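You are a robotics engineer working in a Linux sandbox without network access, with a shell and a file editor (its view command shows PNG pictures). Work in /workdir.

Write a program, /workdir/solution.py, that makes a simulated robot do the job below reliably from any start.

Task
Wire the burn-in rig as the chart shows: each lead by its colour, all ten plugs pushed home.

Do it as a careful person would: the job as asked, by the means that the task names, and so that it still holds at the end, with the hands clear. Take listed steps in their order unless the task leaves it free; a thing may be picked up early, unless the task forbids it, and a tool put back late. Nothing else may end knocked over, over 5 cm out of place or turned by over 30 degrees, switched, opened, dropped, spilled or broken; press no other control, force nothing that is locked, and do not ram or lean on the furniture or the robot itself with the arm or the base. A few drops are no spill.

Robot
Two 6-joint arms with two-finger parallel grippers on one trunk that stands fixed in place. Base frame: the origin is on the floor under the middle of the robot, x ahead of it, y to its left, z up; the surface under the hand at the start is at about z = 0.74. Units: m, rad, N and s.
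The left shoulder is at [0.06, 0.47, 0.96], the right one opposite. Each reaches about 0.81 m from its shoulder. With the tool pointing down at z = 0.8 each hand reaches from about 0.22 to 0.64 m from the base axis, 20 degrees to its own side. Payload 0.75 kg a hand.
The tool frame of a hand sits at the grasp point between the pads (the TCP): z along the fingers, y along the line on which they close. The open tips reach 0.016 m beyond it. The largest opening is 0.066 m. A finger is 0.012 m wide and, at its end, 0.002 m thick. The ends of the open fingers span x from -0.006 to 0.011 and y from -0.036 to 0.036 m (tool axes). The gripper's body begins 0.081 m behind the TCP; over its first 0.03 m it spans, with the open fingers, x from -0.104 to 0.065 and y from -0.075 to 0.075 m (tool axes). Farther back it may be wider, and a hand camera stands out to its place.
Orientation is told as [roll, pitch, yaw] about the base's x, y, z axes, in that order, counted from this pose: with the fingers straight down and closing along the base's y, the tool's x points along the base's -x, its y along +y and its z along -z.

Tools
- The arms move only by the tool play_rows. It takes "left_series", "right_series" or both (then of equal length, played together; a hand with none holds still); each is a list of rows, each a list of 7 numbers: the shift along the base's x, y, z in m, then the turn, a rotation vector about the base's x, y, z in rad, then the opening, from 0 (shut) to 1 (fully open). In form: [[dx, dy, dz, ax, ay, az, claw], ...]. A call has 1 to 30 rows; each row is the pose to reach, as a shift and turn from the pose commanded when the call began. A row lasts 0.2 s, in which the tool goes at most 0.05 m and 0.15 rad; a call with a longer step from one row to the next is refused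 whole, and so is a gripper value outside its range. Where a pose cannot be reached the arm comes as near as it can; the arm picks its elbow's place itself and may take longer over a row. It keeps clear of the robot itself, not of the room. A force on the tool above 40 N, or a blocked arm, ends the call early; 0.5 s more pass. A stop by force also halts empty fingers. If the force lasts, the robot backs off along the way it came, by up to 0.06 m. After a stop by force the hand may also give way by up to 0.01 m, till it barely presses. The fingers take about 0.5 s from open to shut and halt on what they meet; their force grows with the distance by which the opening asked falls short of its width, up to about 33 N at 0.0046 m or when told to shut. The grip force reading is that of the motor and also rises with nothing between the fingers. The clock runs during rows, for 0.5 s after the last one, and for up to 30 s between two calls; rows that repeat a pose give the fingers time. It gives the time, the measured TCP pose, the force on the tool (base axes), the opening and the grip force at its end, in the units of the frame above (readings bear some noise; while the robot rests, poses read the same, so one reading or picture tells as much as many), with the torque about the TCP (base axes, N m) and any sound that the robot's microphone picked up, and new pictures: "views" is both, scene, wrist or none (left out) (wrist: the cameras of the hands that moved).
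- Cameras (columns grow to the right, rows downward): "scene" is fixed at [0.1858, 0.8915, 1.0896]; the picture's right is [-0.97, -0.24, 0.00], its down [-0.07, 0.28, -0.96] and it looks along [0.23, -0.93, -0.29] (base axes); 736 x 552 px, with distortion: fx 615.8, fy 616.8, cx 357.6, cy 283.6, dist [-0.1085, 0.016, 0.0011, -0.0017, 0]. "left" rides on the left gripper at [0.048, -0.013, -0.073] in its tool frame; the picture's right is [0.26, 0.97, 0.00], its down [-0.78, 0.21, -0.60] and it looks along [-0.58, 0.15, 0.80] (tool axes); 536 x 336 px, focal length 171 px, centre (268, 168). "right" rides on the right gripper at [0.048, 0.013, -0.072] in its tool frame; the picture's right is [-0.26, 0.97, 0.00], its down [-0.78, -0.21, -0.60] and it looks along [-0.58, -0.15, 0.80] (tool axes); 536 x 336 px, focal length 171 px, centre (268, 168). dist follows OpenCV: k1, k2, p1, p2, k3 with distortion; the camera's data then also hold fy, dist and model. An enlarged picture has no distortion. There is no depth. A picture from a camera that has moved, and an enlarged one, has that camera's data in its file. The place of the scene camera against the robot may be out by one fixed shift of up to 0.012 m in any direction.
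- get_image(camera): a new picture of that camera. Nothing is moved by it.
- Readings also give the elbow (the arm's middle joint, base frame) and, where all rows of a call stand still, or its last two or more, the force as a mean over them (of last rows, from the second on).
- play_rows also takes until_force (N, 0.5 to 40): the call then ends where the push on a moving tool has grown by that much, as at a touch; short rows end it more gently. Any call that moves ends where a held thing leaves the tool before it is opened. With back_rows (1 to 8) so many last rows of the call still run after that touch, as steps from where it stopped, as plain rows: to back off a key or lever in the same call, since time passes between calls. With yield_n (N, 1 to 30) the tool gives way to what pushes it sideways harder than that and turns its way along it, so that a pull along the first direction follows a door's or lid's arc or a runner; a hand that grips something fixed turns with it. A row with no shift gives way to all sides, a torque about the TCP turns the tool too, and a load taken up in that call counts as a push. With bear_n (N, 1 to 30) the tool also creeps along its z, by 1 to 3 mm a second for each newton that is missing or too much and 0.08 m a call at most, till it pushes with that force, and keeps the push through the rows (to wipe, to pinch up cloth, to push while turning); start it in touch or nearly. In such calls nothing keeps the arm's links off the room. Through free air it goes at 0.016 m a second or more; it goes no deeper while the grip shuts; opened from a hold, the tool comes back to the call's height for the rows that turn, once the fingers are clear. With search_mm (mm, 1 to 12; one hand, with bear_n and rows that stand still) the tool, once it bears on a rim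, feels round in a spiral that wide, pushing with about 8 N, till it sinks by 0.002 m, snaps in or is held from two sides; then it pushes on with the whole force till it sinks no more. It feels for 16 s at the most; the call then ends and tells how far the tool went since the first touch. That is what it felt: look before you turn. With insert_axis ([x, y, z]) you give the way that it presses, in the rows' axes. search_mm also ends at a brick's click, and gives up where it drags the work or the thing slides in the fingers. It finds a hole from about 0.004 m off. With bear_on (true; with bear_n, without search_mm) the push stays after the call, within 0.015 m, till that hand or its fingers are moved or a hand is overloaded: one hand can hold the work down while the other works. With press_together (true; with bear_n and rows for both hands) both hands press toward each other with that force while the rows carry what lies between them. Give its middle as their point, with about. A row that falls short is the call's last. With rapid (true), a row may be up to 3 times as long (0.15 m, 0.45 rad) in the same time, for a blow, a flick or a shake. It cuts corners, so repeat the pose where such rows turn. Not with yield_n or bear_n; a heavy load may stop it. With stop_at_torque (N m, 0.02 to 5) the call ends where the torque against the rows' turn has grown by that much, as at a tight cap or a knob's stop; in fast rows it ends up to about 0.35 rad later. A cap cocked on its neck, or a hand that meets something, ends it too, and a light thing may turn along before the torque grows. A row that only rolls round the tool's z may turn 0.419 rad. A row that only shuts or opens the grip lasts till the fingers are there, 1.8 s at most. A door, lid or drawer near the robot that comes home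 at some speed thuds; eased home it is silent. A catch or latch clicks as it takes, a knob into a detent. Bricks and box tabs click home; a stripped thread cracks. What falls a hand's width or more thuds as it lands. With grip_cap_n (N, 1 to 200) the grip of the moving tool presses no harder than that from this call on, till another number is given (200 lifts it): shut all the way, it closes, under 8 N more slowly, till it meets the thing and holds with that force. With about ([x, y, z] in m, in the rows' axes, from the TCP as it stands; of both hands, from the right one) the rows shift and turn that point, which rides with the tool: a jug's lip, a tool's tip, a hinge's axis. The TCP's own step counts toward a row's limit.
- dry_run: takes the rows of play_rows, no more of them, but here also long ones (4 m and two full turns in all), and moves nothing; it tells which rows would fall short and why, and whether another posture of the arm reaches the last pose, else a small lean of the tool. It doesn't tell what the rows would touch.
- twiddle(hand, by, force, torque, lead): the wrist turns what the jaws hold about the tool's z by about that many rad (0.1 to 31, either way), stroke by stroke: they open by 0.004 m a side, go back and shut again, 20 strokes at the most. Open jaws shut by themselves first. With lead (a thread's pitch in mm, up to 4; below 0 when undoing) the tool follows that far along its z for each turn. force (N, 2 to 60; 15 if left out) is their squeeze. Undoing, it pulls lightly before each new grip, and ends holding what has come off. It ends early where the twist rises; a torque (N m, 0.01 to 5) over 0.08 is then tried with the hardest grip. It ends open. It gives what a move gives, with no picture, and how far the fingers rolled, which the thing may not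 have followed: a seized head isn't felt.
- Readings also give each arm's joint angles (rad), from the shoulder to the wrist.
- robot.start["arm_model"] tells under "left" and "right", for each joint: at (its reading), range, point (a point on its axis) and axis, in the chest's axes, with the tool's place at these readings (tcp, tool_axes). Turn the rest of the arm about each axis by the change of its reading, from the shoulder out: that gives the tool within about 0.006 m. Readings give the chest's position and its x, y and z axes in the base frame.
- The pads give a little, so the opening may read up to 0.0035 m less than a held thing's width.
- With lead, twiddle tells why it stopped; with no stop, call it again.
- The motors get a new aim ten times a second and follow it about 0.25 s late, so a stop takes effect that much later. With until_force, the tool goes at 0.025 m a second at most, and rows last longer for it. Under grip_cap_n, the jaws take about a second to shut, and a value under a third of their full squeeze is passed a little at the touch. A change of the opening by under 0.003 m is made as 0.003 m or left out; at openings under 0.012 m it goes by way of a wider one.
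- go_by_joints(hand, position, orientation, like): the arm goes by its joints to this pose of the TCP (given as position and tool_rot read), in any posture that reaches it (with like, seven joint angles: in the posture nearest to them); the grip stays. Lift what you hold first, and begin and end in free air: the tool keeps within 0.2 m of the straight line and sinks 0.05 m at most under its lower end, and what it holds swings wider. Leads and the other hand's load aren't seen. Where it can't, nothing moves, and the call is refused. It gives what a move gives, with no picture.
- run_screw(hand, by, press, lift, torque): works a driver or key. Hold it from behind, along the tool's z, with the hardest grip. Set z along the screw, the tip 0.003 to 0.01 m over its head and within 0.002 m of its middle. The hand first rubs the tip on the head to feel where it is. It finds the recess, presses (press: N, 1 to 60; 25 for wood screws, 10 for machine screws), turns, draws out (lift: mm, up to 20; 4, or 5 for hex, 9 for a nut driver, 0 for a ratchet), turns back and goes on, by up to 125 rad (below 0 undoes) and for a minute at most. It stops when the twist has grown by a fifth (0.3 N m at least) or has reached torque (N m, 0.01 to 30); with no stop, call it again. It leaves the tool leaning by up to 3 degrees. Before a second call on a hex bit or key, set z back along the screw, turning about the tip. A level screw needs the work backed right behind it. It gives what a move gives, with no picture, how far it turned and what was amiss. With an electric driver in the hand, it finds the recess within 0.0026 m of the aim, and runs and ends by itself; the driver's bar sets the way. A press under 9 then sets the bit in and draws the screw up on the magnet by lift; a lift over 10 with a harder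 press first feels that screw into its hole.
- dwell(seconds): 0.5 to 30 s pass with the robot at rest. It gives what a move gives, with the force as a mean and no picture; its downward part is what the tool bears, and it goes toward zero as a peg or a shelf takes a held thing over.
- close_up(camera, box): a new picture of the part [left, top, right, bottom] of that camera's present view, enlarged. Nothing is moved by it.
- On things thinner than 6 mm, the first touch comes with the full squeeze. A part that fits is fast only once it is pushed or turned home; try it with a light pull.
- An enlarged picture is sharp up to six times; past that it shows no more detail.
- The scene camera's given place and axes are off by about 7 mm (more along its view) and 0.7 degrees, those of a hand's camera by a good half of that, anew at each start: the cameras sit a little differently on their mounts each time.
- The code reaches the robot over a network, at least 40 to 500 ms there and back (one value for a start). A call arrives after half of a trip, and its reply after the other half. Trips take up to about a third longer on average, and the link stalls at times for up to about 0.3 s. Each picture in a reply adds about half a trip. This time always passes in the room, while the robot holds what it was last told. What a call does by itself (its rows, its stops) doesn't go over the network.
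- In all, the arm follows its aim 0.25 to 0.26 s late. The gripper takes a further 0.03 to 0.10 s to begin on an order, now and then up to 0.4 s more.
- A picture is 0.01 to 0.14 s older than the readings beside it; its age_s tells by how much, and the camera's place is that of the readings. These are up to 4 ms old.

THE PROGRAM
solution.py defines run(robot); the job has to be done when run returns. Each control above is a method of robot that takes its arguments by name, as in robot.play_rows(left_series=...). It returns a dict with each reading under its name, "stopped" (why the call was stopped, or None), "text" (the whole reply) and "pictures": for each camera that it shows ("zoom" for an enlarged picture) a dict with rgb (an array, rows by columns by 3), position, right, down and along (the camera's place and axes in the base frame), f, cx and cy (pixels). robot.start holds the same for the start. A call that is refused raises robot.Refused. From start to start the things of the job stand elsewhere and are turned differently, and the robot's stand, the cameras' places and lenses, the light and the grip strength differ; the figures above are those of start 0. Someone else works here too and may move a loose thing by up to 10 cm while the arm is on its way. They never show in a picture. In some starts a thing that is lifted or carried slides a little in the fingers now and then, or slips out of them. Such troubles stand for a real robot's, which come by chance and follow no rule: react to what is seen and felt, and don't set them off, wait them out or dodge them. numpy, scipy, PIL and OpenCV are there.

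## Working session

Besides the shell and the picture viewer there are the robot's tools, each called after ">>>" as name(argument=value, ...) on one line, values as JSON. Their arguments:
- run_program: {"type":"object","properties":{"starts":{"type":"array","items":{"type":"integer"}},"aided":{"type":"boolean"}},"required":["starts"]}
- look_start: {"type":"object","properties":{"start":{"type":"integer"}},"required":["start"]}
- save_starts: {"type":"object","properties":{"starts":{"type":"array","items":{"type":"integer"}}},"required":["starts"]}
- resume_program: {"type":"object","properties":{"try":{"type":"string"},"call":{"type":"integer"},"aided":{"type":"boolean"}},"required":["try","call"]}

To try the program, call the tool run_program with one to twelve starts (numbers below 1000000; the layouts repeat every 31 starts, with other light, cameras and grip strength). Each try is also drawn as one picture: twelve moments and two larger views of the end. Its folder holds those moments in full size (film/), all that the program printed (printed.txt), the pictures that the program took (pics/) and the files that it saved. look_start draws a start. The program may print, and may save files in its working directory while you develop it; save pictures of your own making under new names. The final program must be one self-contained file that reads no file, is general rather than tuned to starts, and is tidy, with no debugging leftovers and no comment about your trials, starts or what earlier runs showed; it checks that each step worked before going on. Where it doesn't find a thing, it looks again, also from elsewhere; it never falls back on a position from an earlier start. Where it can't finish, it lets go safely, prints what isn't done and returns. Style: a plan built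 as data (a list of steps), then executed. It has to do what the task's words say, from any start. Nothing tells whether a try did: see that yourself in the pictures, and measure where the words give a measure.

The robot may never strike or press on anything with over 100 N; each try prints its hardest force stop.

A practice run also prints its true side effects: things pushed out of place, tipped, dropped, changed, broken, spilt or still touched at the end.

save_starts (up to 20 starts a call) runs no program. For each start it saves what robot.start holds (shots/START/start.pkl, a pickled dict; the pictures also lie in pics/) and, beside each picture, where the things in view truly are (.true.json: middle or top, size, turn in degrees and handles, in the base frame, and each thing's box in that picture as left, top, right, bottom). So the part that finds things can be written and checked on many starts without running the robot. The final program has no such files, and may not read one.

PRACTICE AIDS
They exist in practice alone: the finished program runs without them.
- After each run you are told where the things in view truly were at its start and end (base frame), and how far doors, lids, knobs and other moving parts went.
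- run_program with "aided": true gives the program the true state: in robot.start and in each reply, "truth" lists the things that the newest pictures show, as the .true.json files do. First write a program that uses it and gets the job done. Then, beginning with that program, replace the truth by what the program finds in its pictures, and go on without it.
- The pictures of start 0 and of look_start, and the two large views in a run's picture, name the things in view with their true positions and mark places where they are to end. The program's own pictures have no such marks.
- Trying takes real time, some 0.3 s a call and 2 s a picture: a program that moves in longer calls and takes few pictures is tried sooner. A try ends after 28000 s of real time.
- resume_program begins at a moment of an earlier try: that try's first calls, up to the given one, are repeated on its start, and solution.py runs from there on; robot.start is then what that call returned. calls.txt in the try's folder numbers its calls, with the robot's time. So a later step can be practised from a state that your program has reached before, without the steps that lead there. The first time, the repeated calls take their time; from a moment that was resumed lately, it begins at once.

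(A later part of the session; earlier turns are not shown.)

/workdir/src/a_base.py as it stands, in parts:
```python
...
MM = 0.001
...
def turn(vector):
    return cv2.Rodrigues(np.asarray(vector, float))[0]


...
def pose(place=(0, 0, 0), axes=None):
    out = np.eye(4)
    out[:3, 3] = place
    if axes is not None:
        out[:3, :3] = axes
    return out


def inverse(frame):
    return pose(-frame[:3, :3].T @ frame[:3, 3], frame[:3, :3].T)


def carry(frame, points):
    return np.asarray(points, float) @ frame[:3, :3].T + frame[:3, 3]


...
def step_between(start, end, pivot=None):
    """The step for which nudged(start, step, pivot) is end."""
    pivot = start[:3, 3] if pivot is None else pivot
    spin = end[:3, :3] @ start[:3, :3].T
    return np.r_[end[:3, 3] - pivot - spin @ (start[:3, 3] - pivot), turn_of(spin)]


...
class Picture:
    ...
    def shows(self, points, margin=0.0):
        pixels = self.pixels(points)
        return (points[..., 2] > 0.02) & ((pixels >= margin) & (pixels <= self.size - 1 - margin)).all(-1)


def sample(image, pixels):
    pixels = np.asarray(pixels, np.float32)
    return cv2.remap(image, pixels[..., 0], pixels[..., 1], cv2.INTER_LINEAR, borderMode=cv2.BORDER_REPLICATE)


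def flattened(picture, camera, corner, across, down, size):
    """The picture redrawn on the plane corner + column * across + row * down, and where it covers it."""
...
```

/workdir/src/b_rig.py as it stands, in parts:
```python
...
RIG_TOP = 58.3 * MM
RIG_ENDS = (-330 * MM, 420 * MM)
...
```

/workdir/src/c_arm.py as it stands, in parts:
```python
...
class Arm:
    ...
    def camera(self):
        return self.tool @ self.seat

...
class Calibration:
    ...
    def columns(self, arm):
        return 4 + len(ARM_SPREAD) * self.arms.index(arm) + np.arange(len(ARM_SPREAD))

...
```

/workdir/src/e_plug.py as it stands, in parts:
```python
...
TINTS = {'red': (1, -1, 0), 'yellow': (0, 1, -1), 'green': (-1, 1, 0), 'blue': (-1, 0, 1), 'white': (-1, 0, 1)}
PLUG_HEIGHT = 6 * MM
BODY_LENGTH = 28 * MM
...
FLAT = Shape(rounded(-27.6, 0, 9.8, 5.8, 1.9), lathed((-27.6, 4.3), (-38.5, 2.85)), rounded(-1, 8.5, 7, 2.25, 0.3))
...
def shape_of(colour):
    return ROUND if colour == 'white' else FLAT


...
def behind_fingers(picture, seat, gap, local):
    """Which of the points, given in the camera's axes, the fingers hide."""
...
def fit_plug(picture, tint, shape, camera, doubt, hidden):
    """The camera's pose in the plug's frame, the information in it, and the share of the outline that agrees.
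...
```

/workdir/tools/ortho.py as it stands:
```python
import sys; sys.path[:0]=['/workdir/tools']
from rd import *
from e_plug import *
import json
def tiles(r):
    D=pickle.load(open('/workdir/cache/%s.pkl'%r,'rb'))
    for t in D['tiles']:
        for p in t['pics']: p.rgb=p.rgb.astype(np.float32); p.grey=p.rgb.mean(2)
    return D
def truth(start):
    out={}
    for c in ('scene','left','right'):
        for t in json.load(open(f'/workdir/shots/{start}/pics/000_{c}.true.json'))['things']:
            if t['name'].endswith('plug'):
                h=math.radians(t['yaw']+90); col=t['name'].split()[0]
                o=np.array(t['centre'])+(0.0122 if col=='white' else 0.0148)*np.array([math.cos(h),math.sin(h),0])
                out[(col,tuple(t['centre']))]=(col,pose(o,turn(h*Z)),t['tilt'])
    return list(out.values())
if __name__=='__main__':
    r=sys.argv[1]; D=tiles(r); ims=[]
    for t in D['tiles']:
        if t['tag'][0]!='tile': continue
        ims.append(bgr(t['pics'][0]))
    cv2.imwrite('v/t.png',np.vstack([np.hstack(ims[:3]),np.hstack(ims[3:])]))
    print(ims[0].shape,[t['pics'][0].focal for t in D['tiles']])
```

```bash
cd /workdir && cat > src/f_find.py <<'EOF'
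from e_plug import *
# ---------------------------------------------------------------- finding plugs and cords

# The part of the table that is searched, in the rig's frame: x and y of its far left corner, rows and columns.
MAP_CORNER, MAP_SIZE = np.array([0.16, 0.72, 0]), (560, 1360)


def cells(points):
    """Columns and rows of the table's map, which has one cell to the millimetre."""
    return (MAP_CORNER - np.asarray(points))[..., [1, 0]] / MM


def on_map(picture, camera, height):
    return flattened(picture, camera, MAP_CORNER + height * Z, -MM * Y, -MM * X, MAP_SIZE[::-1])


def table_colour(picture, camera):
    """The bare table's colour in a picture, or None if it shows too little of it."""
    points = np.mgrid[-0.26:-0.01:40j, -0.6:0.7:200j, 0:1].reshape(3, -1).T
    local = carry(inverse(camera), points)
    pixels = picture.pixels(local[picture.shows(local)])
    if len(pixels) < 20:
        return None
    colours = sample(picture.rgb, pixels[None])[0]
    red, green, blue = colours.T
    beige = colours[(red > 1.02 * blue) & (green > blue) & (red < 1.6 * blue) & (green > 50)]
    return np.median(beige, 0) if len(beige) >= 10 else None


def colour_maps(image):
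    """For each lead's colour, how surely a pixel has it; the image is scaled so that the table reads 1."""
    red, green, blue = cv2.split(image / (image.sum(2, keepdims=True) + np.float32(0.25)))
    maps = {'red': (red - np.maximum(green, blue) - 0.06) / 0.1,
            'yellow': np.minimum(np.minimum(red, green) - blue - 0.06, 0.22 - red + green) / 0.1,
            'green': np.minimum((green - red - 0.06) / 0.08, (green - blue) / 0.04),
            'blue': (blue - np.maximum(red, green) - 0.09) / 0.08,
            'white': np.minimum((image[..., 2] - image[..., 0] - 0.04) / 0.12, (image[..., 0] - 0.6) / 0.25)}
    return {colour: np.clip(value, 0, 1) for colour, value in maps.items()}


def stencil(shape):
    """Points, in mm from the body's middle, where a plug has its colour (body, cord) and where it has not."""
    half = shape.half_width / MM

    def grid(xs, ys):
        return np.array([(x, y) for x in xs for y in ys], float)

    along = np.linspace(-11, 11, 6)
    return (grid(along, np.linspace(2.5 - half, half - 2.5, 4)), grid(np.linspace(-17, -29, 5), [0]),
            np.r_[grid(along, [-half - 4, half + 4]), grid([-24, -28], [-7, 7])],
            grid([19, 21], [-5, 0, 5]) if shape is FLAT else np.r_[grid([19, 22], [-5.5, 5.5]), grid([28, 31], [0])])


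def plug_spots(strength, shape):
    """Where a colour's map looks like a plug from above: score, column and row of its body, and heading."""
    smooth = cv2.GaussianBlur(strength, (0, 0), 0.6 * shape.half_width / MM)
    peaks = np.argwhere((smooth > 0.55) & (smooth >= cv2.dilate(smooth, np.ones((9, 9)))))[:, ::-1]
    headings = np.radians(np.arange(0, 360, 6))
    ahead = -np.c_[np.sin(headings), np.cos(headings)]
    axes = np.stack([ahead, ahead[:, ::-1] * [1, -1]], 1)
    shifts = np.mgrid[-10:11:2, -2:3:2].reshape(2, -1).T
    spots = []
    for peak in peaks[np.argsort(-smooth[peaks[:, 1], peaks[:, 0]])][:60]:
        middles = peak + shifts @ axes
        body, cord, flanks, front = (
            sample(strength, (middles[:, :, None] + (points @ axes)[:, None]).reshape(-1, len(points), 2)).mean(1)
            for points in stencil(shape))
        score = 0.5 * body + 0.2 * cord + 0.3 * np.minimum(body, cord) - 0.8 * flanks - 0.4 * front
        best = np.argmax(score)
        spots.append((score[best], middles.reshape(-1, 2)[best], headings[best // len(shifts)]))
    kept = []
    for spot in sorted(spots, key=lambda spot: -spot[0]):
        if spot[0] > 0.45 and all(np.linalg.norm(spot[1] - other[1]) > 12 for other in kept):
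            kept.append(spot)
    return kept[:4]


def blocked_by_rig(camera, points):
    """Which of the points lie in the rig's boxes, or behind them as the camera sees it."""
    eye = camera[:3, 3]
    above = points + (eye - points) * ((RIG_TOP - points[..., 2:]) / (eye[2] - points[..., 2:]))
    return np.any([(p[..., 0] > 0) & (p[..., 1] > RIG_ENDS[0]) & (p[..., 1] < RIG_ENDS[1]) for p in (points, above)], 0)


class Plug:
    def __init__(self, colour, frame, share):
        self.colour, self.shape, self.frame, self.share = colour, shape_of(colour), frame, share

    @property
    def middle(self):
        return carry(self.frame, -BODY_LENGTH / 2 * X)


def find_plugs(picture, camera, table, hidden, colours):
    """The plugs that lie on the table or on the boxes, and the map of what else is coloured on the table."""
    plugs, clutter = [], None
    for level in (0, RIG_TOP):
        image, seen = on_map(picture, camera, level + PLUG_HEIGHT)
        maps = colour_maps(image / table)
        if clutter is None:
            clutter = np.max(list(maps.values()), 0) > 0.5, seen
        for colour in colours:
            shape = shape_of(colour)
            for score, (column, row), heading in plug_spots(maps[colour], shape):
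                middle = MAP_CORNER + [-row * MM, -column * MM, level + PLUG_HEIGHT]
                if blocked_by_rig(camera, middle - level * Z if not level else middle * [1, 1, 0] + (RIG_TOP - MM) * Z) != bool(level):
                    continue
                axes = turn(heading * Z)
                guess = pose(middle + axes[:, 0] * BODY_LENGTH / 2, axes)
                doubt = np.diag(np.array([3 * MM, 3 * MM, 3 * MM, 0.1 if shape is FLAT else 0.001, 0.06, 0.1]) ** 2)
                seen_from, _, share = fit_plug(picture, np.array(TINTS[colour]) * 150 / table, shape,
                                               inverse(guess) @ camera, doubt, hidden)
                plug = Plug(colour, camera @ inverse(seen_from), share)
                plug.score = score
                plugs.append(plug)
    return plugs, clutter
EOF
cat > tools/det.py <<'EOF'
from ortho import *
from f_find import *
import time
for f in sorted(glob.glob('/workdir/cache/10_*.pkl')):
    r=os.path.basename(f)[:-4]
    if len(sys.argv)>1 and r not in sys.argv[1:]: continue
    D=tiles(r); T=truth(r.split('_')[1]); found=[[] for _ in T]; false=[]; t0=time.time()
    for i,t in enumerate([t for t in D['tiles'] if t['tag'][0]=='tile']):
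        p=t['pics'][0]; tab=table_colour(p,t['cam'])
        P,cl=find_plugs(p,t['cam'],tab,lambda l:behind_fingers(p,t['seat'],t['gap'],l),list(TINTS))
        for q in P:
            ds=[np.linalg.norm((D['base']@F)[:3,3]-q.frame[:3,3]) if c==q.colour else 9 for c,F,_ in T]; k=int(np.argmin(ds))
            if ds[k]<0.022: found[k].append((q,step_between(D['base']@T[k][1],q.frame)))
            else: false.append((i,q.colour,round(float(q.score),2),round(q.share,2),(q.frame[:3,3]*1000).round().tolist()))
    print(r,len(T),f'{time.time()-t0:.1f}s','FALSE',false)
    for (c,F,tilt),fs in zip(T,found):
        G=D['base']@F
        print('  ',c,(G[:3,3]*1000).round(),' | '.join(f"{q.score:.2f} {q.share:.2f} {(s[:3]*1000).round(1)} {np.degrees(s[3:]).round()}" for q,s in fs) or 'MISSING')
EOF
cd tools && python det.py
```

```text
10_1 10 2.4s FALSE [(0, 'yellow', 0.62, 0.7, [61.0, 41.0, 59.0]), (0, 'white', 0.48, 0.12, [73.0, 101.0, 64.0]), (0, 'white', 0.47, 0.27, [72.0, 74.0, 64.0]), (1, 'white', 0.76, 0.33, [78.0, 355.0, 62.0]), (1, 'white', 0.73, 0.18, [75.0, 254.0, 64.0]), (2, 'white', 0.54, 0.29, [3.0, 376.0, 64.0]), (3, 'white', 0.66, 0.3, [-95.0, 17.0, 6.0]), (3, 'white', 0.66, 0.3, [-120.0, -30.0, 6.0]), (3, 'red', 0.62, 0.24, [52.0, -33.0, 64.0]), (3, 'blue', 0.63, 0.49, [60.0, -96.0, 59.0]), (3, 'white', 0.69, 0.32, [3.0, -108.0, 66.0]), (3, 'white', 0.67, 0.35, [13.0, -185.0, 66.0]), (3, 'white', 0.66, 0.21, [83.0, -84.0, 62.0]), (3, 'white', 0.65, 0.5, [14.0, -140.0, 65.0]), (4, 'white', 0.66, 0.29, [-127.0, -243.0, 6.0]), (4, 'white', 0.63, 0.35, [-122.0, -221.0, 6.0]), (4, 'white', 0.65, 0.52, [14.0, -249.0, 66.0]), (4, 'white', 0.57, 0.55, [14.0, -291.0, 65.0])]
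   red [-194.  363.    8.] 1.00 0.99 [ 0.4  0.3 -1.5] [ 2.  4. -0.] | 1.00 0.96 [-0.9 -2.5 -6.8] [-8.  1.  1.]
   red [-207. -206.    8.] 1.00 0.95 [ -8.4   4.7 -12.3] [ 6.  1. -2.]
   yellow [-40. 231.   8.] 0.73 0.59 [ -0.  -12.1   0.1] [0. 1. 2.] | 1.00 0.99 [-0.4 -2.8 -3. ] [-2. -0. -2.]
   yellow [  -3. -260.    8.] 0.80 0.99 [-7.2 -0.5 -3. ] [-0. -3. -1.]
   green [-235.  163.    8.] 1.00 0.98 [-3.3  1.9 -6.9] [ 5.  6. -0.] | 1.00 0.72 [-4.5 -2.1 -7.3] [-1.  2.  1.]
   green [-132. -391.    8.] 0.90 0.99 [-9.9  0.5 -5.4] [ 1.  8. -2.] | 1.00 0.94 [ -9.2   8.4 -16.5] [ 9.  1. -2.]
   blue [-110.  304.    8.] 1.00 1.00 [-0.1 -0.3 -7.6] [ 1.  5. -0.]
   blue [ -86. -248.    8.] 1.00 0.87 [-7.1  0.5 -5.2] [-4.  2. -1.]
   white [-31. 404.   8.] 1.00 1.00 [ 1.3  0.3 -1.2] [ 0. -0. -1.] | 1.00 0.96 [ 0.8 -0.  -0.8] [-1.  0. -1.]
   white [-136. -323.    8.] 1.00 1.00 [-7.6  0.   1.1] [ 3. -0. -1.]
10_15 10 2.4s FALSE [(0, 'white', 0.67, 0.32, [-95.0, 195.0, 7.0]), (0, 'blue', 0.95, 0.25, [94.0, 252.0, 60.0]), (0, 'blue', 0.62, 0.31, [85.0, 206.0, 66.0]), (0, 'blue', 0.58, 0.39, [39.0, 205.0, 71.0]), (0, 'white', 0.86, 0.13, [83.0, 148.0, 64.0]), (0, 'white', 0.85, 0.43, [5.0, 75.0, 63.0]), (0, 'white', 0.69, 0.43, [0.0, 104.0, 64.0]), (0, 'white', 0.5, 0.17, [61.0, 132.0, 65.0]), (1, 'blue', 0.57, 0.23, [41.0, 272.0, 65.0]), (1, 'white', 0.87, 0.0, [87.0, 307.0, 64.0]), (1, 'white', 0.73, 0.37, [90.0, 410.0, 68.0]), (1, 'white', 0.72, 0.36, [88.0, 355.0, 64.0]), (3, 'red', 0.63, 0.22, [52.0, -30.0, 63.0]), (3, 'green', 0.63, 0.34, [57.0, 22.0, 66.0]), (3, 'blue', 0.8, 0.37, [86.0, -143.0, 63.0]), (3, 'blue', 0.63, 0.35, [59.0, -96.0, 61.0]), (3, 'white', 0.95, 0.08, [71.0, -100.0, 64.0]), (3, 'white', 0.75, 0.41, [3.0, -106.0, 65.0]), (3, 'white', 0.67, 0.14, [39.0, -105.0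, 66.0]), (3, 'white', 0.56, 0.09, [2.0, 34.0, 65.0]), (4, 'blue', 0.49, 0.15, [74.0, -211.0, 64.0]), (4, 'blue', 0.46, 0.21, [72.0, -317.0, 62.0])]
   red [-127.  392.    6.] 1.00 1.00 [ 0.   1.1 -5.6] [ 3. -1.  0.]
   red [-175. -180.    6.] 1.00 0.99 [ 6.1  3.3 -5.1] [ 2.  1. -0.]
   yellow [-52. 360.   6.] 1.00 0.99 [ 1.1  1.2 -4.7] [1. 1. 1.]
   yellow [ -74. -126.    8.] 1.00 1.00 [ 6.2  1.6 -2.8] [ 1. 11.  1.]
   green [-220.  253.    6.] 1.00 0.87 [-0.6 -2.1 -9.1] [-3.  8.  2.]
   green [-224. -319.    6.] 1.00 1.00 [ 6.4  0.9 -3.3] [-1. 11. -1.] | 1.00 0.82 [ 5.8  5.8 -7.8] [ 2.  4. -0.]
   blue [-19. 268.   6.] 0.69 0.87 [1.8 1.8 2.1] [ 1. -0. -1.] | 0.91 0.85 [ 2.5  0.7 -5.7] [-1. -3. -0.]
   blue [-116. -290.    6.] 1.00 1.00 [ 7.   1.9 -6.1] [-4.  2.  0.]
   white [-114.  320.    6.] 1.00 0.97 [ 0.6  3.3 -4.3] [-4. -0.  1.]
   white [ -15. -411.    6.] 1.00 1.00 [8.4 3.3 1.1] [-0. -0.  1.]
10_2 10 2.0s FALSE [(0, 'yellow', 0.59, 0.43, [61.0, 42.0, 58.0]), (1, 'green', 0.66, 0.28, [-217.0, 120.0, 6.0]), (1, 'white', 0.85, 0.24, [92.0, 266.0, 64.0]), (1, 'white', 0.72, 0.42, [93.0, 354.0, 62.0]), (2, 'white', 0.45, 0.13, [53.0, 419.0, 65.0]), (3, 'red', 0.62, 0.23, [53.0, -31.0, 64.0]), (3, 'blue', 0.63, 0.5, [60.0, -68.0, 61.0]), (3, 'white', 0.73, 0.32, [71.0, -29.0, 64.0]), (3, 'white', 0.73, 0.16, [80.0, -87.0, 63.0]), (3, 'white', 0.71, 0.34, [5.0, -108.0, 63.0]), (3, 'white', 0.66, 0.39, [0.0, -103.0, 63.0]), (4, 'white', 0.61, 0.37, [-122.0, -350.0, 7.0])]
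   red [-120.  399.    6.] 0.89 1.01 [-2.7 -0.6  2.4] [1. 2. 0.] | 1.00 0.98 [-2.7 -4.5 -9. ] [-8. -3.  0.]
   red [-188. -165.    8.] 1.00 1.00 [-2.5 -0.6 -4. ] [-2.  2.  1.] | 0.81 1.00 [-3.2  2.2 -4.5] [10.  9. -1.]
   yellow [-52. 337.   6.] 1.00 1.00 [-1.9 -0.1 -6. ] [3. 2. 0.]
   yellow [ -28. -154.    6.] 1.00 1.00 [-1.8  0.3 -1.7] [-4.  6. -0.]
   green [-205.  151.    6.] 1.00 0.99 [-5.2  0.6 -8.9] [ 6.  8. -1.]
   green [-189. -422.    6.] 1.00 0.99 [-5.   3.9 -9.3] [ 3.  6. -1.]
   blue [ -7. 127.   6.] 0.90 1.00 [-1.7  0.3 -3.7] [ 6. -6. -0.]
   blue [ -11. -445.    6.] 1.00 0.99 [-2.7  2.7 -3.9] [ 1. -4. -0.]
   white [-219.  323.    6.] 1.00 1.00 [-1.9  0.1  1.2] [-4. -1.  1.]
   white [-105. -406.    6.] 0.92 1.00 [-3.2  0.3  2.6] [ 1.  0. -0.] | 1.00 1.00 [-3.1  0.3 -1.4] [ 0.  0. -0.]
10_20 10 2.1s FALSE [(0, 'white', 0.49, 0.35, [-89.0, 124.0, 6.0]), (0, 'white', 0.79, 0.12, [32.0, 187.0, 65.0]), (1, 'white', 0.64, 0.34, [64.0, 356.0, 62.0]), (1, 'white', 0.6, 0.33, [65.0, 412.0, 63.0]), (1, 'white', 0.47, 0.39, [30.0, 350.0, 62.0]), (3, 'red', 0.59, 0.22, [53.0, -29.0, 65.0]), (3, 'yellow', 0.61, 0.46, [60.0, 69.0, 60.0]), (3, 'green', 0.63, 0.3, [51.0, 25.0, 66.0]), (3, 'blue', 0.61, 0.35, [53.0, -67.0, 62.0]), (3, 'white', 0.93, 0.06, [69.0, -101.0, 64.0]), (3, 'white', 0.77, 0.33, [5.0, -89.0, 64.0]), (3, 'white', 0.63, 0.13, [41.0, -100.0, 67.0]), (3, 'white', 0.58, 0.2, [2.0, -78.0, 64.0]), (4, 'blue', 0.46, 0.21, [77.0, -263.0, 63.0]), (4, 'white', 0.83, 0.6, [-0.0, -104.0, 64.0]), (4, 'white', 0.65, 0.5, [15.0, -141.0, 63.0]), (4, 'white', 0.65, 0.52, [15.0, -182.0, 62.0]), (4, 'white', 0.56, 0.6, [13.0, -250.0, 65.0])]
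   red [-166.  321.    7.] 1.00 0.99 [12.4 -2.6 -9. ] [-5. -1. -1.]
   red [-265. -243.    7.] 1.00 1.00 [ 3.9 -0.2 -5.6] [ 2.  5. -2.] | 0.82 0.89 [ 4.9  3.  -6.1] [ 8. -1. -3.]
   yellow [-44. 281.   7.] 1.00 0.99 [13.  -1.4 -9.5] [5. 4. 0.]
   yellow [ -48. -212.    7.] 1.00 1.00 [ 7.3 -2.3 -6.5] [ 0. -0. -0.]
   green [-89. 125.  13.] 1.00 0.99 [ 11.3  -3.4 -12.1] [-6. 10. -1.] | 1.00 0.96 [ 10.5  -1.  -10.7] [-0. 15.  0.]
   green [-109. -444.    7.] 1.00 1.00 [  4.8  -2.7 -11.4] [-4.  1. -0.]
   blue [-113.  225.    7.] 1.00 1.00 [11.2 -2.4 -7.4] [ 3.  2. -0.]
   blue [ -61. -345.    7.] 1.00 1.00 [ 5.7 -1.  -5.8] [-1. -1. -1.]
   white [-82. 351.   7.] 1.00 1.00 [13.2 -0.6 -2. ] [ 1.  0. -0.]
   white [-151. -359.    7.] 1.00 1.00 [ 6.1 -3.1  3. ] [ 1. -0. -1.]
10_21 10 2.2s FALSE [(0, 'blue', 0.53, 0.38, [39.0, 204.0, 71.0]), (0, 'blue', 0.52, 0.2, [91.0, 206.0, 65.0]), (0, 'white', 0.84, 0.22, [-0.0, 74.0, 63.0]), (0, 'white', 0.7, 0.09, [94.0, 147.0, 64.0]), (0, 'white', 0.69, 0.44, [-0.0, 104.0, 64.0]), (0, 'white', 0.53, 0.16, [61.0, 133.0, 65.0]), (1, 'white', 0.75, 0.32, [83.0, 355.0, 62.0]), (1, 'white', 0.75, 0.59, [88.0, 408.0, 71.0]), (1, 'white', 0.74, 0.36, [87.0, 312.0, 64.0]), (3, 'red', 0.63, 0.01, [55.0, -29.0, 64.0]), (3, 'green', 0.63, 0.23, [53.0, 28.0, 64.0]), (3, 'blue', 0.63, 0.24, [52.0, -67.0, 63.0]), (3, 'white', 0.8, 0.37, [92.0, -105.0, 67.0]), (3, 'white', 0.72, 0.38, [10.0, -86.0, 63.0]), (3, 'white', 0.71, 0.41, [4.0, -105.0, 64.0]), (3, 'white', 0.66, 0.5, [0.0, -101.0, 63.0]), (4, 'blue', 0.58, 0.41, [50.0, -252.0, 66.0])]
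   red [-126.  400.    5.] 1.00 1.00 [-6.9 -3.1 -4.2] [3. 1. 0.]
   red [-235. -162.    5.] 1.00 0.99 [-11.5  -0.4  -1.3] [ 1.  0. -1.]
   yellow [-31. 327.   5.] 1.00 1.01 [-6.3 -3.7 -2.2] [ 2.  2. -1.]
   yellow [ -38. -166.    5.] 0.97 1.00 [-11.2  -0.8   0.5] [-0. -2. -0.] | 1.00 0.99 [-11.3  -1.1  -3.6] [ 3.  3. -0.]
   green [-174.  264.    5.] 1.00 0.79 [-9.2 -4.4 -0.7] [ 6. -1. -1.]
   green [-225. -228.    5.] 1.00 0.97 [-13.4  -0.4  -4.3] [ 2.  9. -1.]
   blue [-103.  140.    7.] 1.00 0.90 [-9.8 -2.5 -6.7] [ 5. -3.  0.]
   blue [ -23. -427.    5.] 1.00 0.99 [-12.8  -0.5  -2.8] [-1. -2.  0.]
   white [-75. 370.   5.] 1.00 1.00 [-6.7 -0.8 -3.6] [-4.  0. -0.]
   white [-135. -365.    5.] 1.00 1.00 [-13.2  -2.8  -2.5] [ 2. -0. -1.]
10_27 10 2.3s FALSE [(0, 'blue', 0.62, 0.26, [-19.0, 149.0, 9.0]), (0, 'blue', 0.86, 0.3, [88.0, 254.0, 60.0]), (0, 'blue', 0.53, 0.41, [41.0, 196.0, 66.0]), (0, 'white', 0.5, 0.04, [71.0, 66.0, 63.0]), (0, 'white', 0.49, 0.08, [85.0, 95.0, 68.0]), (1, 'white', 0.98, 0.77, [-24.0, 227.0, 6.0]), (1, 'blue', 0.53, 0.4, [41.0, 262.0, 66.0]), (1, 'white', 0.84, 0.37, [88.0, 302.0, 65.0]), (1, 'white', 0.77, 0.58, [85.0, 409.0, 68.0]), (1, 'white', 0.76, 0.32, [83.0, 355.0, 61.0]), (3, 'red', 0.62, 0.36, [58.0, -67.0, 64.0]), (3, 'green', 0.63, 0.28, [58.0, 20.0, 65.0]), (3, 'blue', 0.68, 0.29, [88.0, -144.0, 61.0]), (3, 'blue', 0.63, 0.45, [59.0, -96.0, 62.0]), (3, 'white', 0.77, 0.11, [91.0, -91.0, 64.0]), (3, 'white', 0.72, 0.38, [2.0, -105.0, 66.0]), (3, 'white', 0.66, 0.17, [38.0, -104.0, 67.0]), (3, 'white', 0.65, 0.52, [-0.0, -102.0, 63.0]), (4, 'blue', 0.56, 0.32, [85.0, -207.0, 65.0])]
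   red [-99. 448.   6.] 0.86 1.00 [-4.6  2.   2.8] [-0. -1. -0.] | 1.00 0.86 [-5.1  0.2  1.1] [1. 1. 0.]
   red [ -16. -117.   10.] 1.00 1.00 [-1.5  2.4 -4.6] [-2. -1.  1.]
   yellow [-58. 301.   6.] 1.00 0.99 [-3.4  1.9 -1. ] [ 1.  2. -0.]
   yellow [ -64. -191.    6.] 0.69 0.36 [-1.9 17.9  0.8] [ 1. -1.  2.] | 1.00 0.99 [-1.8  4.6 -3.8] [1. 5. 1.]
   green [-189.  152.    6.] 1.00 1.00 [-4.9  2.3 -4.8] [3. 6. 1.]
   green [-137. -419.    6.] 1.00 0.99 [-0.6  4.6 -6.9] [-0.  2.  0.]
   blue [ -6. 172.   6.] MISSING
   blue [ -20. -400.    6.] 1.00 1.00 [ 1.2  5.2 -6.2] [ 1. -3.  1.]
   white [-20. 250.   6.] MISSING
   white [ -63. -486.    6.] 1.00 1.00 [-0.1  2.5 -0.8] [ 3. -0.  0.]
10_3 10 2.4s FALSE [(0, 'blue', 0.75, 0.15, [89.0, 266.0, 64.0]), (0, 'blue', 0.52, 0.41, [40.0, 205.0, 69.0]), (0, 'white', 0.86, 0.37, [5.0, 76.0, 63.0]), (0, 'white', 0.78, 0.01, [81.0, 147.0, 64.0]), (0, 'white', 0.76, 0.16, [33.0, 147.0, 64.0]), (0, 'white', 0.72, 0.39, [5.0, 104.0, 63.0]), (1, 'white', 0.83, 0.0, [75.0, 307.0, 64.0]), (1, 'white', 0.77, 0.51, [78.0, 409.0, 67.0]), (1, 'white', 0.55, 0.37, [45.0, 349.0, 64.0]), (2, 'white', 0.83, 0.76, [-75.0, 399.0, 3.0]), (3, 'red', 0.63, 0.35, [58.0, -67.0, 64.0]), (3, 'green', 0.63, 0.03, [55.0, 24.0, 64.0]), (3, 'blue', 0.8, 0.06, [86.0, -149.0, 63.0]), (3, 'blue', 0.63, 0.34, [63.0, -96.0, 57.0]), (3, 'white', 0.78, 0.1, [74.0, -100.0, 64.0]), (3, 'white', 0.72, 0.38, [4.0, -106.0, 63.0]), (3, 'white', 0.65, 0.14, [38.0, -105.0, 66.0]), (3, 'white', 0.65, 0.38, [-0.0, -101.0, 63.0]), (4, 'blue', 0.51, 0.49, [41.0, -198.0, 66.0]), (4, 'white', 0.57, 0.26, [15.0, -168.0, 62.0]), (4, 'white', 0.54, 0.35, [14.0, -297.0, 64.0]), (5, 'white', 0.65, 0.57, [-128.0, -268.0, 7.0])]
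   red [-134.  454.    6.] 0.85 0.99 [ 3.6 -3.1  4.7] [3. 2. 1.] | 1.00 0.98 [ 5.  -6.1 -5. ] [-6. -2.  1.]
   red [-23. -99.   6.] 1.00 1.00 [ 2.7 -3.  -4.4] [-1. -1. -0.]
   yellow [-38. 249.   6.] 1.00 1.00 [ 4.  -0.1 -5.9] [5. 4. 1.] | 0.60 0.22 [10.9 -4.4  1.1] [ -1.  -7. -21.]
   yellow [ -50. -244.    6.] 1.00 1.00 [ 1.5 -0.1 -4.3] [ 1. -1.  1.]
   green [-247.  260.    6.] 1.00 0.96 [ 0.7 -4.  -7.1] [-5.  1.  2.]
   green [-246. -313.    6.] 0.93 1.00 [ 0.4  0.1 -1.3] [-1.  9. -1.] | 1.00 0.82 [-1.1  4.7 -9.2] [ 9. -2. -3.]
   blue [-142.  221.    6.] 1.00 1.00 [ 2.9  0.  -7. ] [ 9. -1. -0.] | 0.56 0.20 [15.   3.7  0.6] [  1.   9. -33.]
   blue [-171. -346.    6.] 0.66 0.85 [0.9 0.7 1.8] [ 2.  6. -0.] | 1.00 0.99 [ 0.2  3.4 -7.5] [ 6.  3. -1.]
   white [-83. 431.   6.] 1.00 1.00 [ 3.5 -0.5 -3.4] [-3. -0. -0.]
   white [-132. -305.    6.] 1.00 1.00 [ 0.4 -2.  -1. ] [ 4. -0. -0.]
10_4 10 1.8s FALSE [(0, 'white', 0.53, 0.52, [-2.0, 104.0, 66.0]), (1, 'white', 0.84, 0.49, [28.0, 349.0, 63.0]), (1, 'white', 0.77, 0.38, [28.0, 415.0, 65.0]), (1, 'white', 0.62, 0.4, [3.0, 350.0, 65.0]), (1, 'white', 0.5, 0.47, [3.0, 415.0, 65.0]), (3, 'white', 0.7, 0.32, [-44.0, -129.0, 6.0]), (3, 'white', 0.69, 0.33, [-39.0, -31.0, 6.0]), (3, 'white', 0.71, 0.53, [36.0, -105.0, 66.0]), (3, 'white', 0.7, 0.41, [3.0, -106.0, 64.0]), (3, 'white', 0.59, 0.26, [33.0, -36.0, 64.0]), (3, 'white', 0.56, 0.16, [3.0, 33.0, 64.0]), (4, 'white', 0.69, 0.34, [-46.0, -141.0, 6.0]), (4, 'white', 0.67, 0.33, [-53.0, -308.0, 6.0]), (4, 'white', 0.64, 0.32, [-57.0, -196.0, 6.0]), (4, 'white', 0.61, 0.39, [13.0, -251.0, 65.0]), (4, 'white', 0.59, 0.2, [13.0, -172.0, 64.0]), (4, 'white', 0.56, 0.3, [13.0, -298.0, 63.0]), (5, 'white', 0.6, 0.32, [-53.0, -392.0, 7.0])]
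   red [-92. 363.   5.] 1.00 1.00 [-1.5 -2.1 -2.3] [2. 0. 0.]
   red [-158. -206.    5.] 1.00 1.00 [-1.9  0.4 -4.2] [-2. -3.  1.]
   yellow [-18. 399.   5.] 1.00 1.00 [-0.3 -1.2 -3.1] [2. 3. 0.]
   yellow [-80. -89.   5.] 1.00 0.95 [-1.  -0.6 -0.5] [-2. -1. -0.]
   green [-205.  346.    5.] 1.00 0.99 [-1.5 -2.2 -4. ] [-0.  3.  0.]
   green [-226. -226.    5.] 0.99 0.99 [-4.1  0.4 -7.6] [ 2.  7. -1.]
   blue [-94. 220.   5.] 1.00 1.00 [-0.1  1.2 -5.6] [ 8. -1. -0.]
   blue [ -78. -352.    5.] 1.00 1.00 [-1.1 -2.2 -7.7] [-5. -4. -1.] | 1.00 0.98 [-1.3  3.3 -8.2] [ 5. -1.  0.]
   white [-263.  117.    5.] 1.00 1.00 [-3.9 -0.2 -3.5] [-0. -3.  0.]
   white [ -55. -460.    5.] 1.00 1.00 [-4.4 -0.3  5.4] [ 1. -0. -0.]
10_5 10 1.9s FALSE [(0, 'white', 0.55, 0.4, [34.0, 104.0, 63.0]), (0, 'white', 0.54, 0.51, [-2.0, 76.0, 66.0]), (1, 'yellow', 0.6, 0.23, [-39.0, 234.0, 6.0]), (1, 'white', 0.72, 0.41, [37.0, 355.0, 60.0]), (1, 'white', 0.68, 0.36, [40.0, 411.0, 62.0]), (1, 'white', 0.47, 0.23, [45.0, 387.0, 65.0]), (3, 'white', 0.7, 0.39, [-147.0, -147.0, 7.0]), (3, 'white', 0.68, 0.39, [-145.0, -96.0, 7.0]), (3, 'white', 0.76, 0.52, [36.0, -105.0, 65.0]), (3, 'white', 0.69, 0.41, [2.0, -105.0, 65.0]), (3, 'white', 0.58, 0.18, [-0.0, 30.0, 66.0]), (3, 'white', 0.55, 0.29, [36.0, -38.0, 64.0]), (4, 'white', 0.67, 0.29, [-151.0, -225.0, 6.0]), (4, 'white', 0.66, 0.33, [-143.0, -187.0, 6.0]), (4, 'white', 0.65, 0.41, [-147.0, -155.0, 7.0]), (4, 'white', 0.66, 0.39, [14.0, -251.0, 63.0]), (4, 'white', 0.6, 0.34, [14.0, -299.0, 62.0]), (4, 'white', 0.6, 0.28, [15.0, -169.0, 63.0]), (5, 'white', 0.47, 0.65, [-155.0, -269.0, 8.0])]
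   red [-185.  365.    7.] 1.00 1.00 [-5.3  0.3 -4.3] [ 2. -1. -0.]
   red [-166. -207.    7.] 1.00 1.00 [-3.2  2.6 -6.7] [-1. -3. -0.]
   yellow [-17. 258.   7.] 1.00 0.96 [-4.   3.8 -6.1] [1. 4. 0.]
   yellow [ -53. -234.    7.] 1.00 1.00 [-2.   3.  -4.5] [-2. -4.  1.]
   green [-241.  236.    7.] 0.93 0.99 [-4.7  2.1  0.9] [ 1. 10.  2.] | 1.00 0.85 [ -6.6  -1.8 -10.4] [-2.  7.  1.]
   green [-194. -335.    7.] 1.00 0.97 [-3.9  0.3 -6.5] [-0.  5. -0.] | 1.00 0.94 [ -4.2   5.3 -13.4] [6. 0. 0.]
   blue [-94. 240.   7.] 1.00 0.99 [ -3.7   4.1 -10.1] [11.  1.  2.] | 0.62 0.98 [-4.9 -0.5  0.7] [-3. -4.  1.]
   blue [ -63. -332.    7.] 1.00 1.01 [-1.   0.2 -8.1] [-5. -3.  1.]
   white [-169.  431.    7.] 1.00 1.00 [-5.8  2.9 -4.3] [-2. -0.  1.] | 1.00 0.94 [-4.4 -0.2 -4.9] [1. 0. 1.]
   white [-158. -305.    7.] 1.00 1.00 [-3.4  0.8  1.3] [ 3. -1.  0.]
10_7 10 2.2s FALSE [(0, 'yellow', 0.62, 0.47, [61.0, 41.0, 58.0]), (0, 'white', 0.49, 0.07, [77.0, 104.0, 64.0]), (1, 'blue', 0.64, 0.78, [-114.0, 145.0, 5.0]), (1, 'white', 0.69, 0.38, [-115.0, 385.0, 5.0]), (1, 'white', 1.0, 0.95, [84.0, 354.0, 63.0]), (1, 'white', 0.76, 0.0, [77.0, 261.0, 64.0]), (1, 'white', 0.76, 0.14, [33.0, 256.0, 64.0]), (1, 'white', 0.62, 0.38, [15.0, 327.0, 64.0]), (2, 'white', 0.66, 0.38, [73.0, 418.0, 64.0]), (3, 'red', 0.62, 0.16, [53.0, -32.0, 65.0]), (3, 'blue', 0.63, 0.49, [60.0, -68.0, 61.0]), (3, 'white', 0.73, 0.25, [72.0, -35.0, 64.0]), (3, 'white', 0.71, 0.15, [80.0, -87.0, 62.0]), (3, 'white', 0.7, 0.48, [5.0, -108.0, 64.0]), (3, 'white', 0.66, 0.47, [0.0, -103.0, 63.0])]
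   red [-199.  333.    8.] 1.00 1.00 [-0.8 -0.7 -8.5] [ 3.  1. -0.] | 0.53 0.07 [13.9  5.7 -2.6] [  0.  -0. -40.]
   red [-165. -237.    8.] 1.00 1.00 [-7.  -0.5 -6.4] [-0.  2. -1.]
   yellow [-39. 260.   8.] 1.00 1.01 [ 0.8 -3.2 -4.8] [ 1. -0. -1.]
   yellow [ -69. -230.    8.] 0.67 1.02 [-5.6 -0.3  1.2] [ 1. -2.  0.] | 1.00 0.99 [-5.5 -0.8 -5.8] [ 1.  3. -0.]
   green [-207.  100.    8.] 1.00 1.00 [-3.  -1.6 -7.6] [ 4.  8. -1.]
   green [-102. -462.    8.] 1.00 1.00 [-9.1 -0.8 -7.3] [-1. -0. -1.]
   blue [-123.  174.    8.] 1.00 1.00 [ -1.4   0.1 -10.4] [ 8.  7. -0.]
   blue [  -4. -382.    8.] 0.93 1.01 [-7.2 -3.4 -5.4] [-2. -2. -0.] | 0.65 0.43 [-6.6 -1.2 -3.1] [-3.  1. -0.]
   white [-136.  435.    8.] 1.00 1.00 [ 2.3 -0.7  4.6] [ 4.  1. -1.]
   white [  67. -230.   67.] 0.91 0.95 [-8.2 -5.3  4.2] [ 3.  4. -1.] | 0.77 0.97 [-7.5 -5.3  2.9] [ 2.  2. -1.] | 0.50 0.22 [10.9 13.  -1.9] [ 0.  1. 35.]
10_8 10 2.3s FALSE [(0, 'yellow', 0.62, 0.8, [60.0, 70.0, 60.0]), (0, 'blue', 0.61, 0.0, [80.0, 178.0, 64.0]), (0, 'white', 0.68, 0.46, [-0.0, 103.0, 64.0]), (0, 'white', 0.49, 0.01, [70.0, 102.0, 65.0]), (0, 'white', 0.48, 0.27, [63.0, 75.0, 61.0]), (0, 'white', 0.47, 0.1, [2.0, 8.0, 65.0]), (1, 'white', 0.68, 0.36, [-48.0, 393.0, 5.0]), (1, 'white', 0.66, 0.47, [-40.0, 328.0, 14.0]), (1, 'blue', 0.49, 0.26, [30.0, 209.0, 63.0]), (1, 'white', 0.99, 0.33, [77.0, 357.0, 62.0]), (1, 'white', 0.79, 0.17, [75.0, 253.0, 64.0]), (1, 'white', 0.53, 0.28, [14.0, 250.0, 65.0]), (2, 'white', 0.49, 0.4, [-28.0, 360.0, 7.0]), (2, 'white', 0.69, 0.43, [76.0, 412.0, 64.0]), (2, 'white', 0.49, 0.29, [4.0, 372.0, 64.0]), (3, 'white', 0.67, 0.39, [-71.0, 18.0, 5.0]), (3, 'red', 0.62, 0.16, [53.0, -32.0, 64.0]), (3, 'blue', 0.63, 0.51, [60.0, -68.0, 60.0]), (3, 'white', 0.73, 0.36, [71.0, -24.0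, 64.0]), (3, 'white', 0.73, 0.31, [3.0, -108.0, 65.0]), (3, 'white', 0.7, 0.19, [79.0, -87.0, 64.0]), (3, 'white', 0.67, 0.45, [-0.0, -103.0, 64.0])]
   red [-175.  314.    5.] 1.00 1.00 [ 2.3 -0.1 -4.3] [ 3.  2. -1.]
   red [-212. -255.    5.] 1.00 0.99 [-6.7  3.9 -1.6] [-2. -2. -1.]
   yellow [-26. 364.   5.] 1.00 1.00 [ 4.3 -1.2 -5.5] [ 5.  2. -1.]
   yellow [  -8. -129.    5.] 1.00 1.00 [-3.2 -0.6 -2.8] [-1. -3. -0.]
   green [-197.  232.    7.] 1.00 0.86 [ 1.4 -0.7 -3.6] [ 4. -7. -2.]
   green [-234. -338.    5.] 1.00 1.00 [-9.9  2.8 -8.3] [-1.  7. -2.] | 0.64 0.37 [-10.3   5.2   4.6] [ -1.   9. -18.]
   blue [-79. 338.   5.] 1.00 1.00 [ 3.9  0.2 -6.7] [ 7.  2. -1.]
   blue [ -24. -231.    5.] 0.91 1.00 [-4.7  0.9  1.3] [ 2. -4.  1.] | 1.00 1.00 [-3.9  1.3 -6.9] [ 4. -2.  0.]
   white [-46. 467.   5.] 1.00 1.00 [ 5.  -3.7  1.4] [-3.  0. -1.]
   white [ -76. -264.    5.] 1.00 1.00 [-5.6 -1.  -2.1] [ 1. -0. -1.]
10_9 10 2.0s FALSE [(0, 'yellow', 0.62, 0.5, [60.0, 42.0, 60.0]), (0, 'blue', 0.45, 0.0, [43.0, 182.0, 64.0]), (1, 'yellow', 0.65, 0.52, [-28.0, 190.0, 7.0]), (1, 'white', 0.84, 0.0, [96.0, 271.0, 64.0]), (1, 'white', 0.73, 0.36, [104.0, 354.0, 64.0]), (3, 'red', 0.62, 0.12, [51.0, -68.0, 63.0]), (3, 'blue', 0.63, 0.51, [60.0, -96.0, 61.0]), (3, 'blue', 0.46, 0.0, [38.0, -149.0, 64.0]), (3, 'white', 0.71, 0.2, [84.0, -87.0, 64.0]), (3, 'white', 0.7, 0.46, [5.0, -108.0, 64.0]), (3, 'white', 0.69, 0.25, [77.0, -35.0, 63.0]), (3, 'white', 0.66, 0.47, [-0.0, -103.0, 63.0]), (4, 'blue', 0.5, 0.38, [51.0, -316.0, 65.0])]
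   red [-110.  441.    5.] 0.99 0.99 [-9.9 -1.2 -3.9] [-1. -1.  1.]
   red [ -36. -126.    5.] 1.00 1.00 [-3.9  1.5 -2.7] [-0.  2.  0.]
   yellow [ -7. 199.   5.] 1.00 1.00 [-6.1  3.9 -6. ] [7. 9. 2.]
   yellow [ -24. -293.    5.] 1.00 0.99 [-2.6  3.8 -1.9] [ 1. -2.  1.]
   green [-208.  284.    5.] 1.00 0.99 [-10.8  -1.   -7.1] [1. 9. 1.]
   green [-213. -289.    5.] 1.00 0.99 [-5.4  2.2 -7.1] [ 1.  9. -0.]
   blue [-13. 261.   5.] 1.00 1.00 [-7.8  1.  -4.2] [-1. -1.  0.]
   blue [ -92. -305.    5.] 1.00 1.00 [-2.9  3.3 -3.3] [-2.  1.  1.]
   white [-114.  312.    5.] 1.00 1.00 [-8.5  2.  -1.4] [-5. -0.  1.]
   white [ -34. -416.    5.] 1.00 1.00 [-3.4  1.9  3.5] [0. 0. 1.] | 1.00 1.00 [-1.6  4.   1.6] [2. 0. 1.]
```

```bash
cd /workdir && cat > tools/om.py <<'EOF'
from ortho import *
from f_find import *
r=sys.argv[1]; D=tiles(r); T=[t for t in D['tiles'] if t['tag'][0]=='tile']; ims=[]
for i in map(int,sys.argv[2:]):
    t=T[i]; p=t['pics'][0]; tab=table_colour(p,t['cam'])
    im,seen=on_map(p,t['cam'],PLUG_HEIGHT); m=colour_maps(im/tab)
    x,y,w,h=cv2.boundingRect(seen.astype(np.uint8))
    a=im[...,::-1]; b=sum(m[c][...,None]*np.array(v) for c,v in dict(red=(0,0,255),green=(0,255,0),blue=(255,60,60),yellow=(0,255,255),white=(255,255,255)).items())
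    ims.append(np.hstack([a[y:y+h,x:x+w],b[y:y+h,x:x+w]]).clip(0,255).astype(np.uint8))
W=max(i.shape[1] for i in ims)
cv2.imwrite('/workdir/v/t.png',cv2.resize(np.vstack([cv2.copyMakeBorder(i,0,0,0,W-i.shape[1],0) for i in ims]),None,fx=1.5,fy=1.5))
EOF
cd tools && python om.py 10_27 0 1
```

```text
(no output)
```

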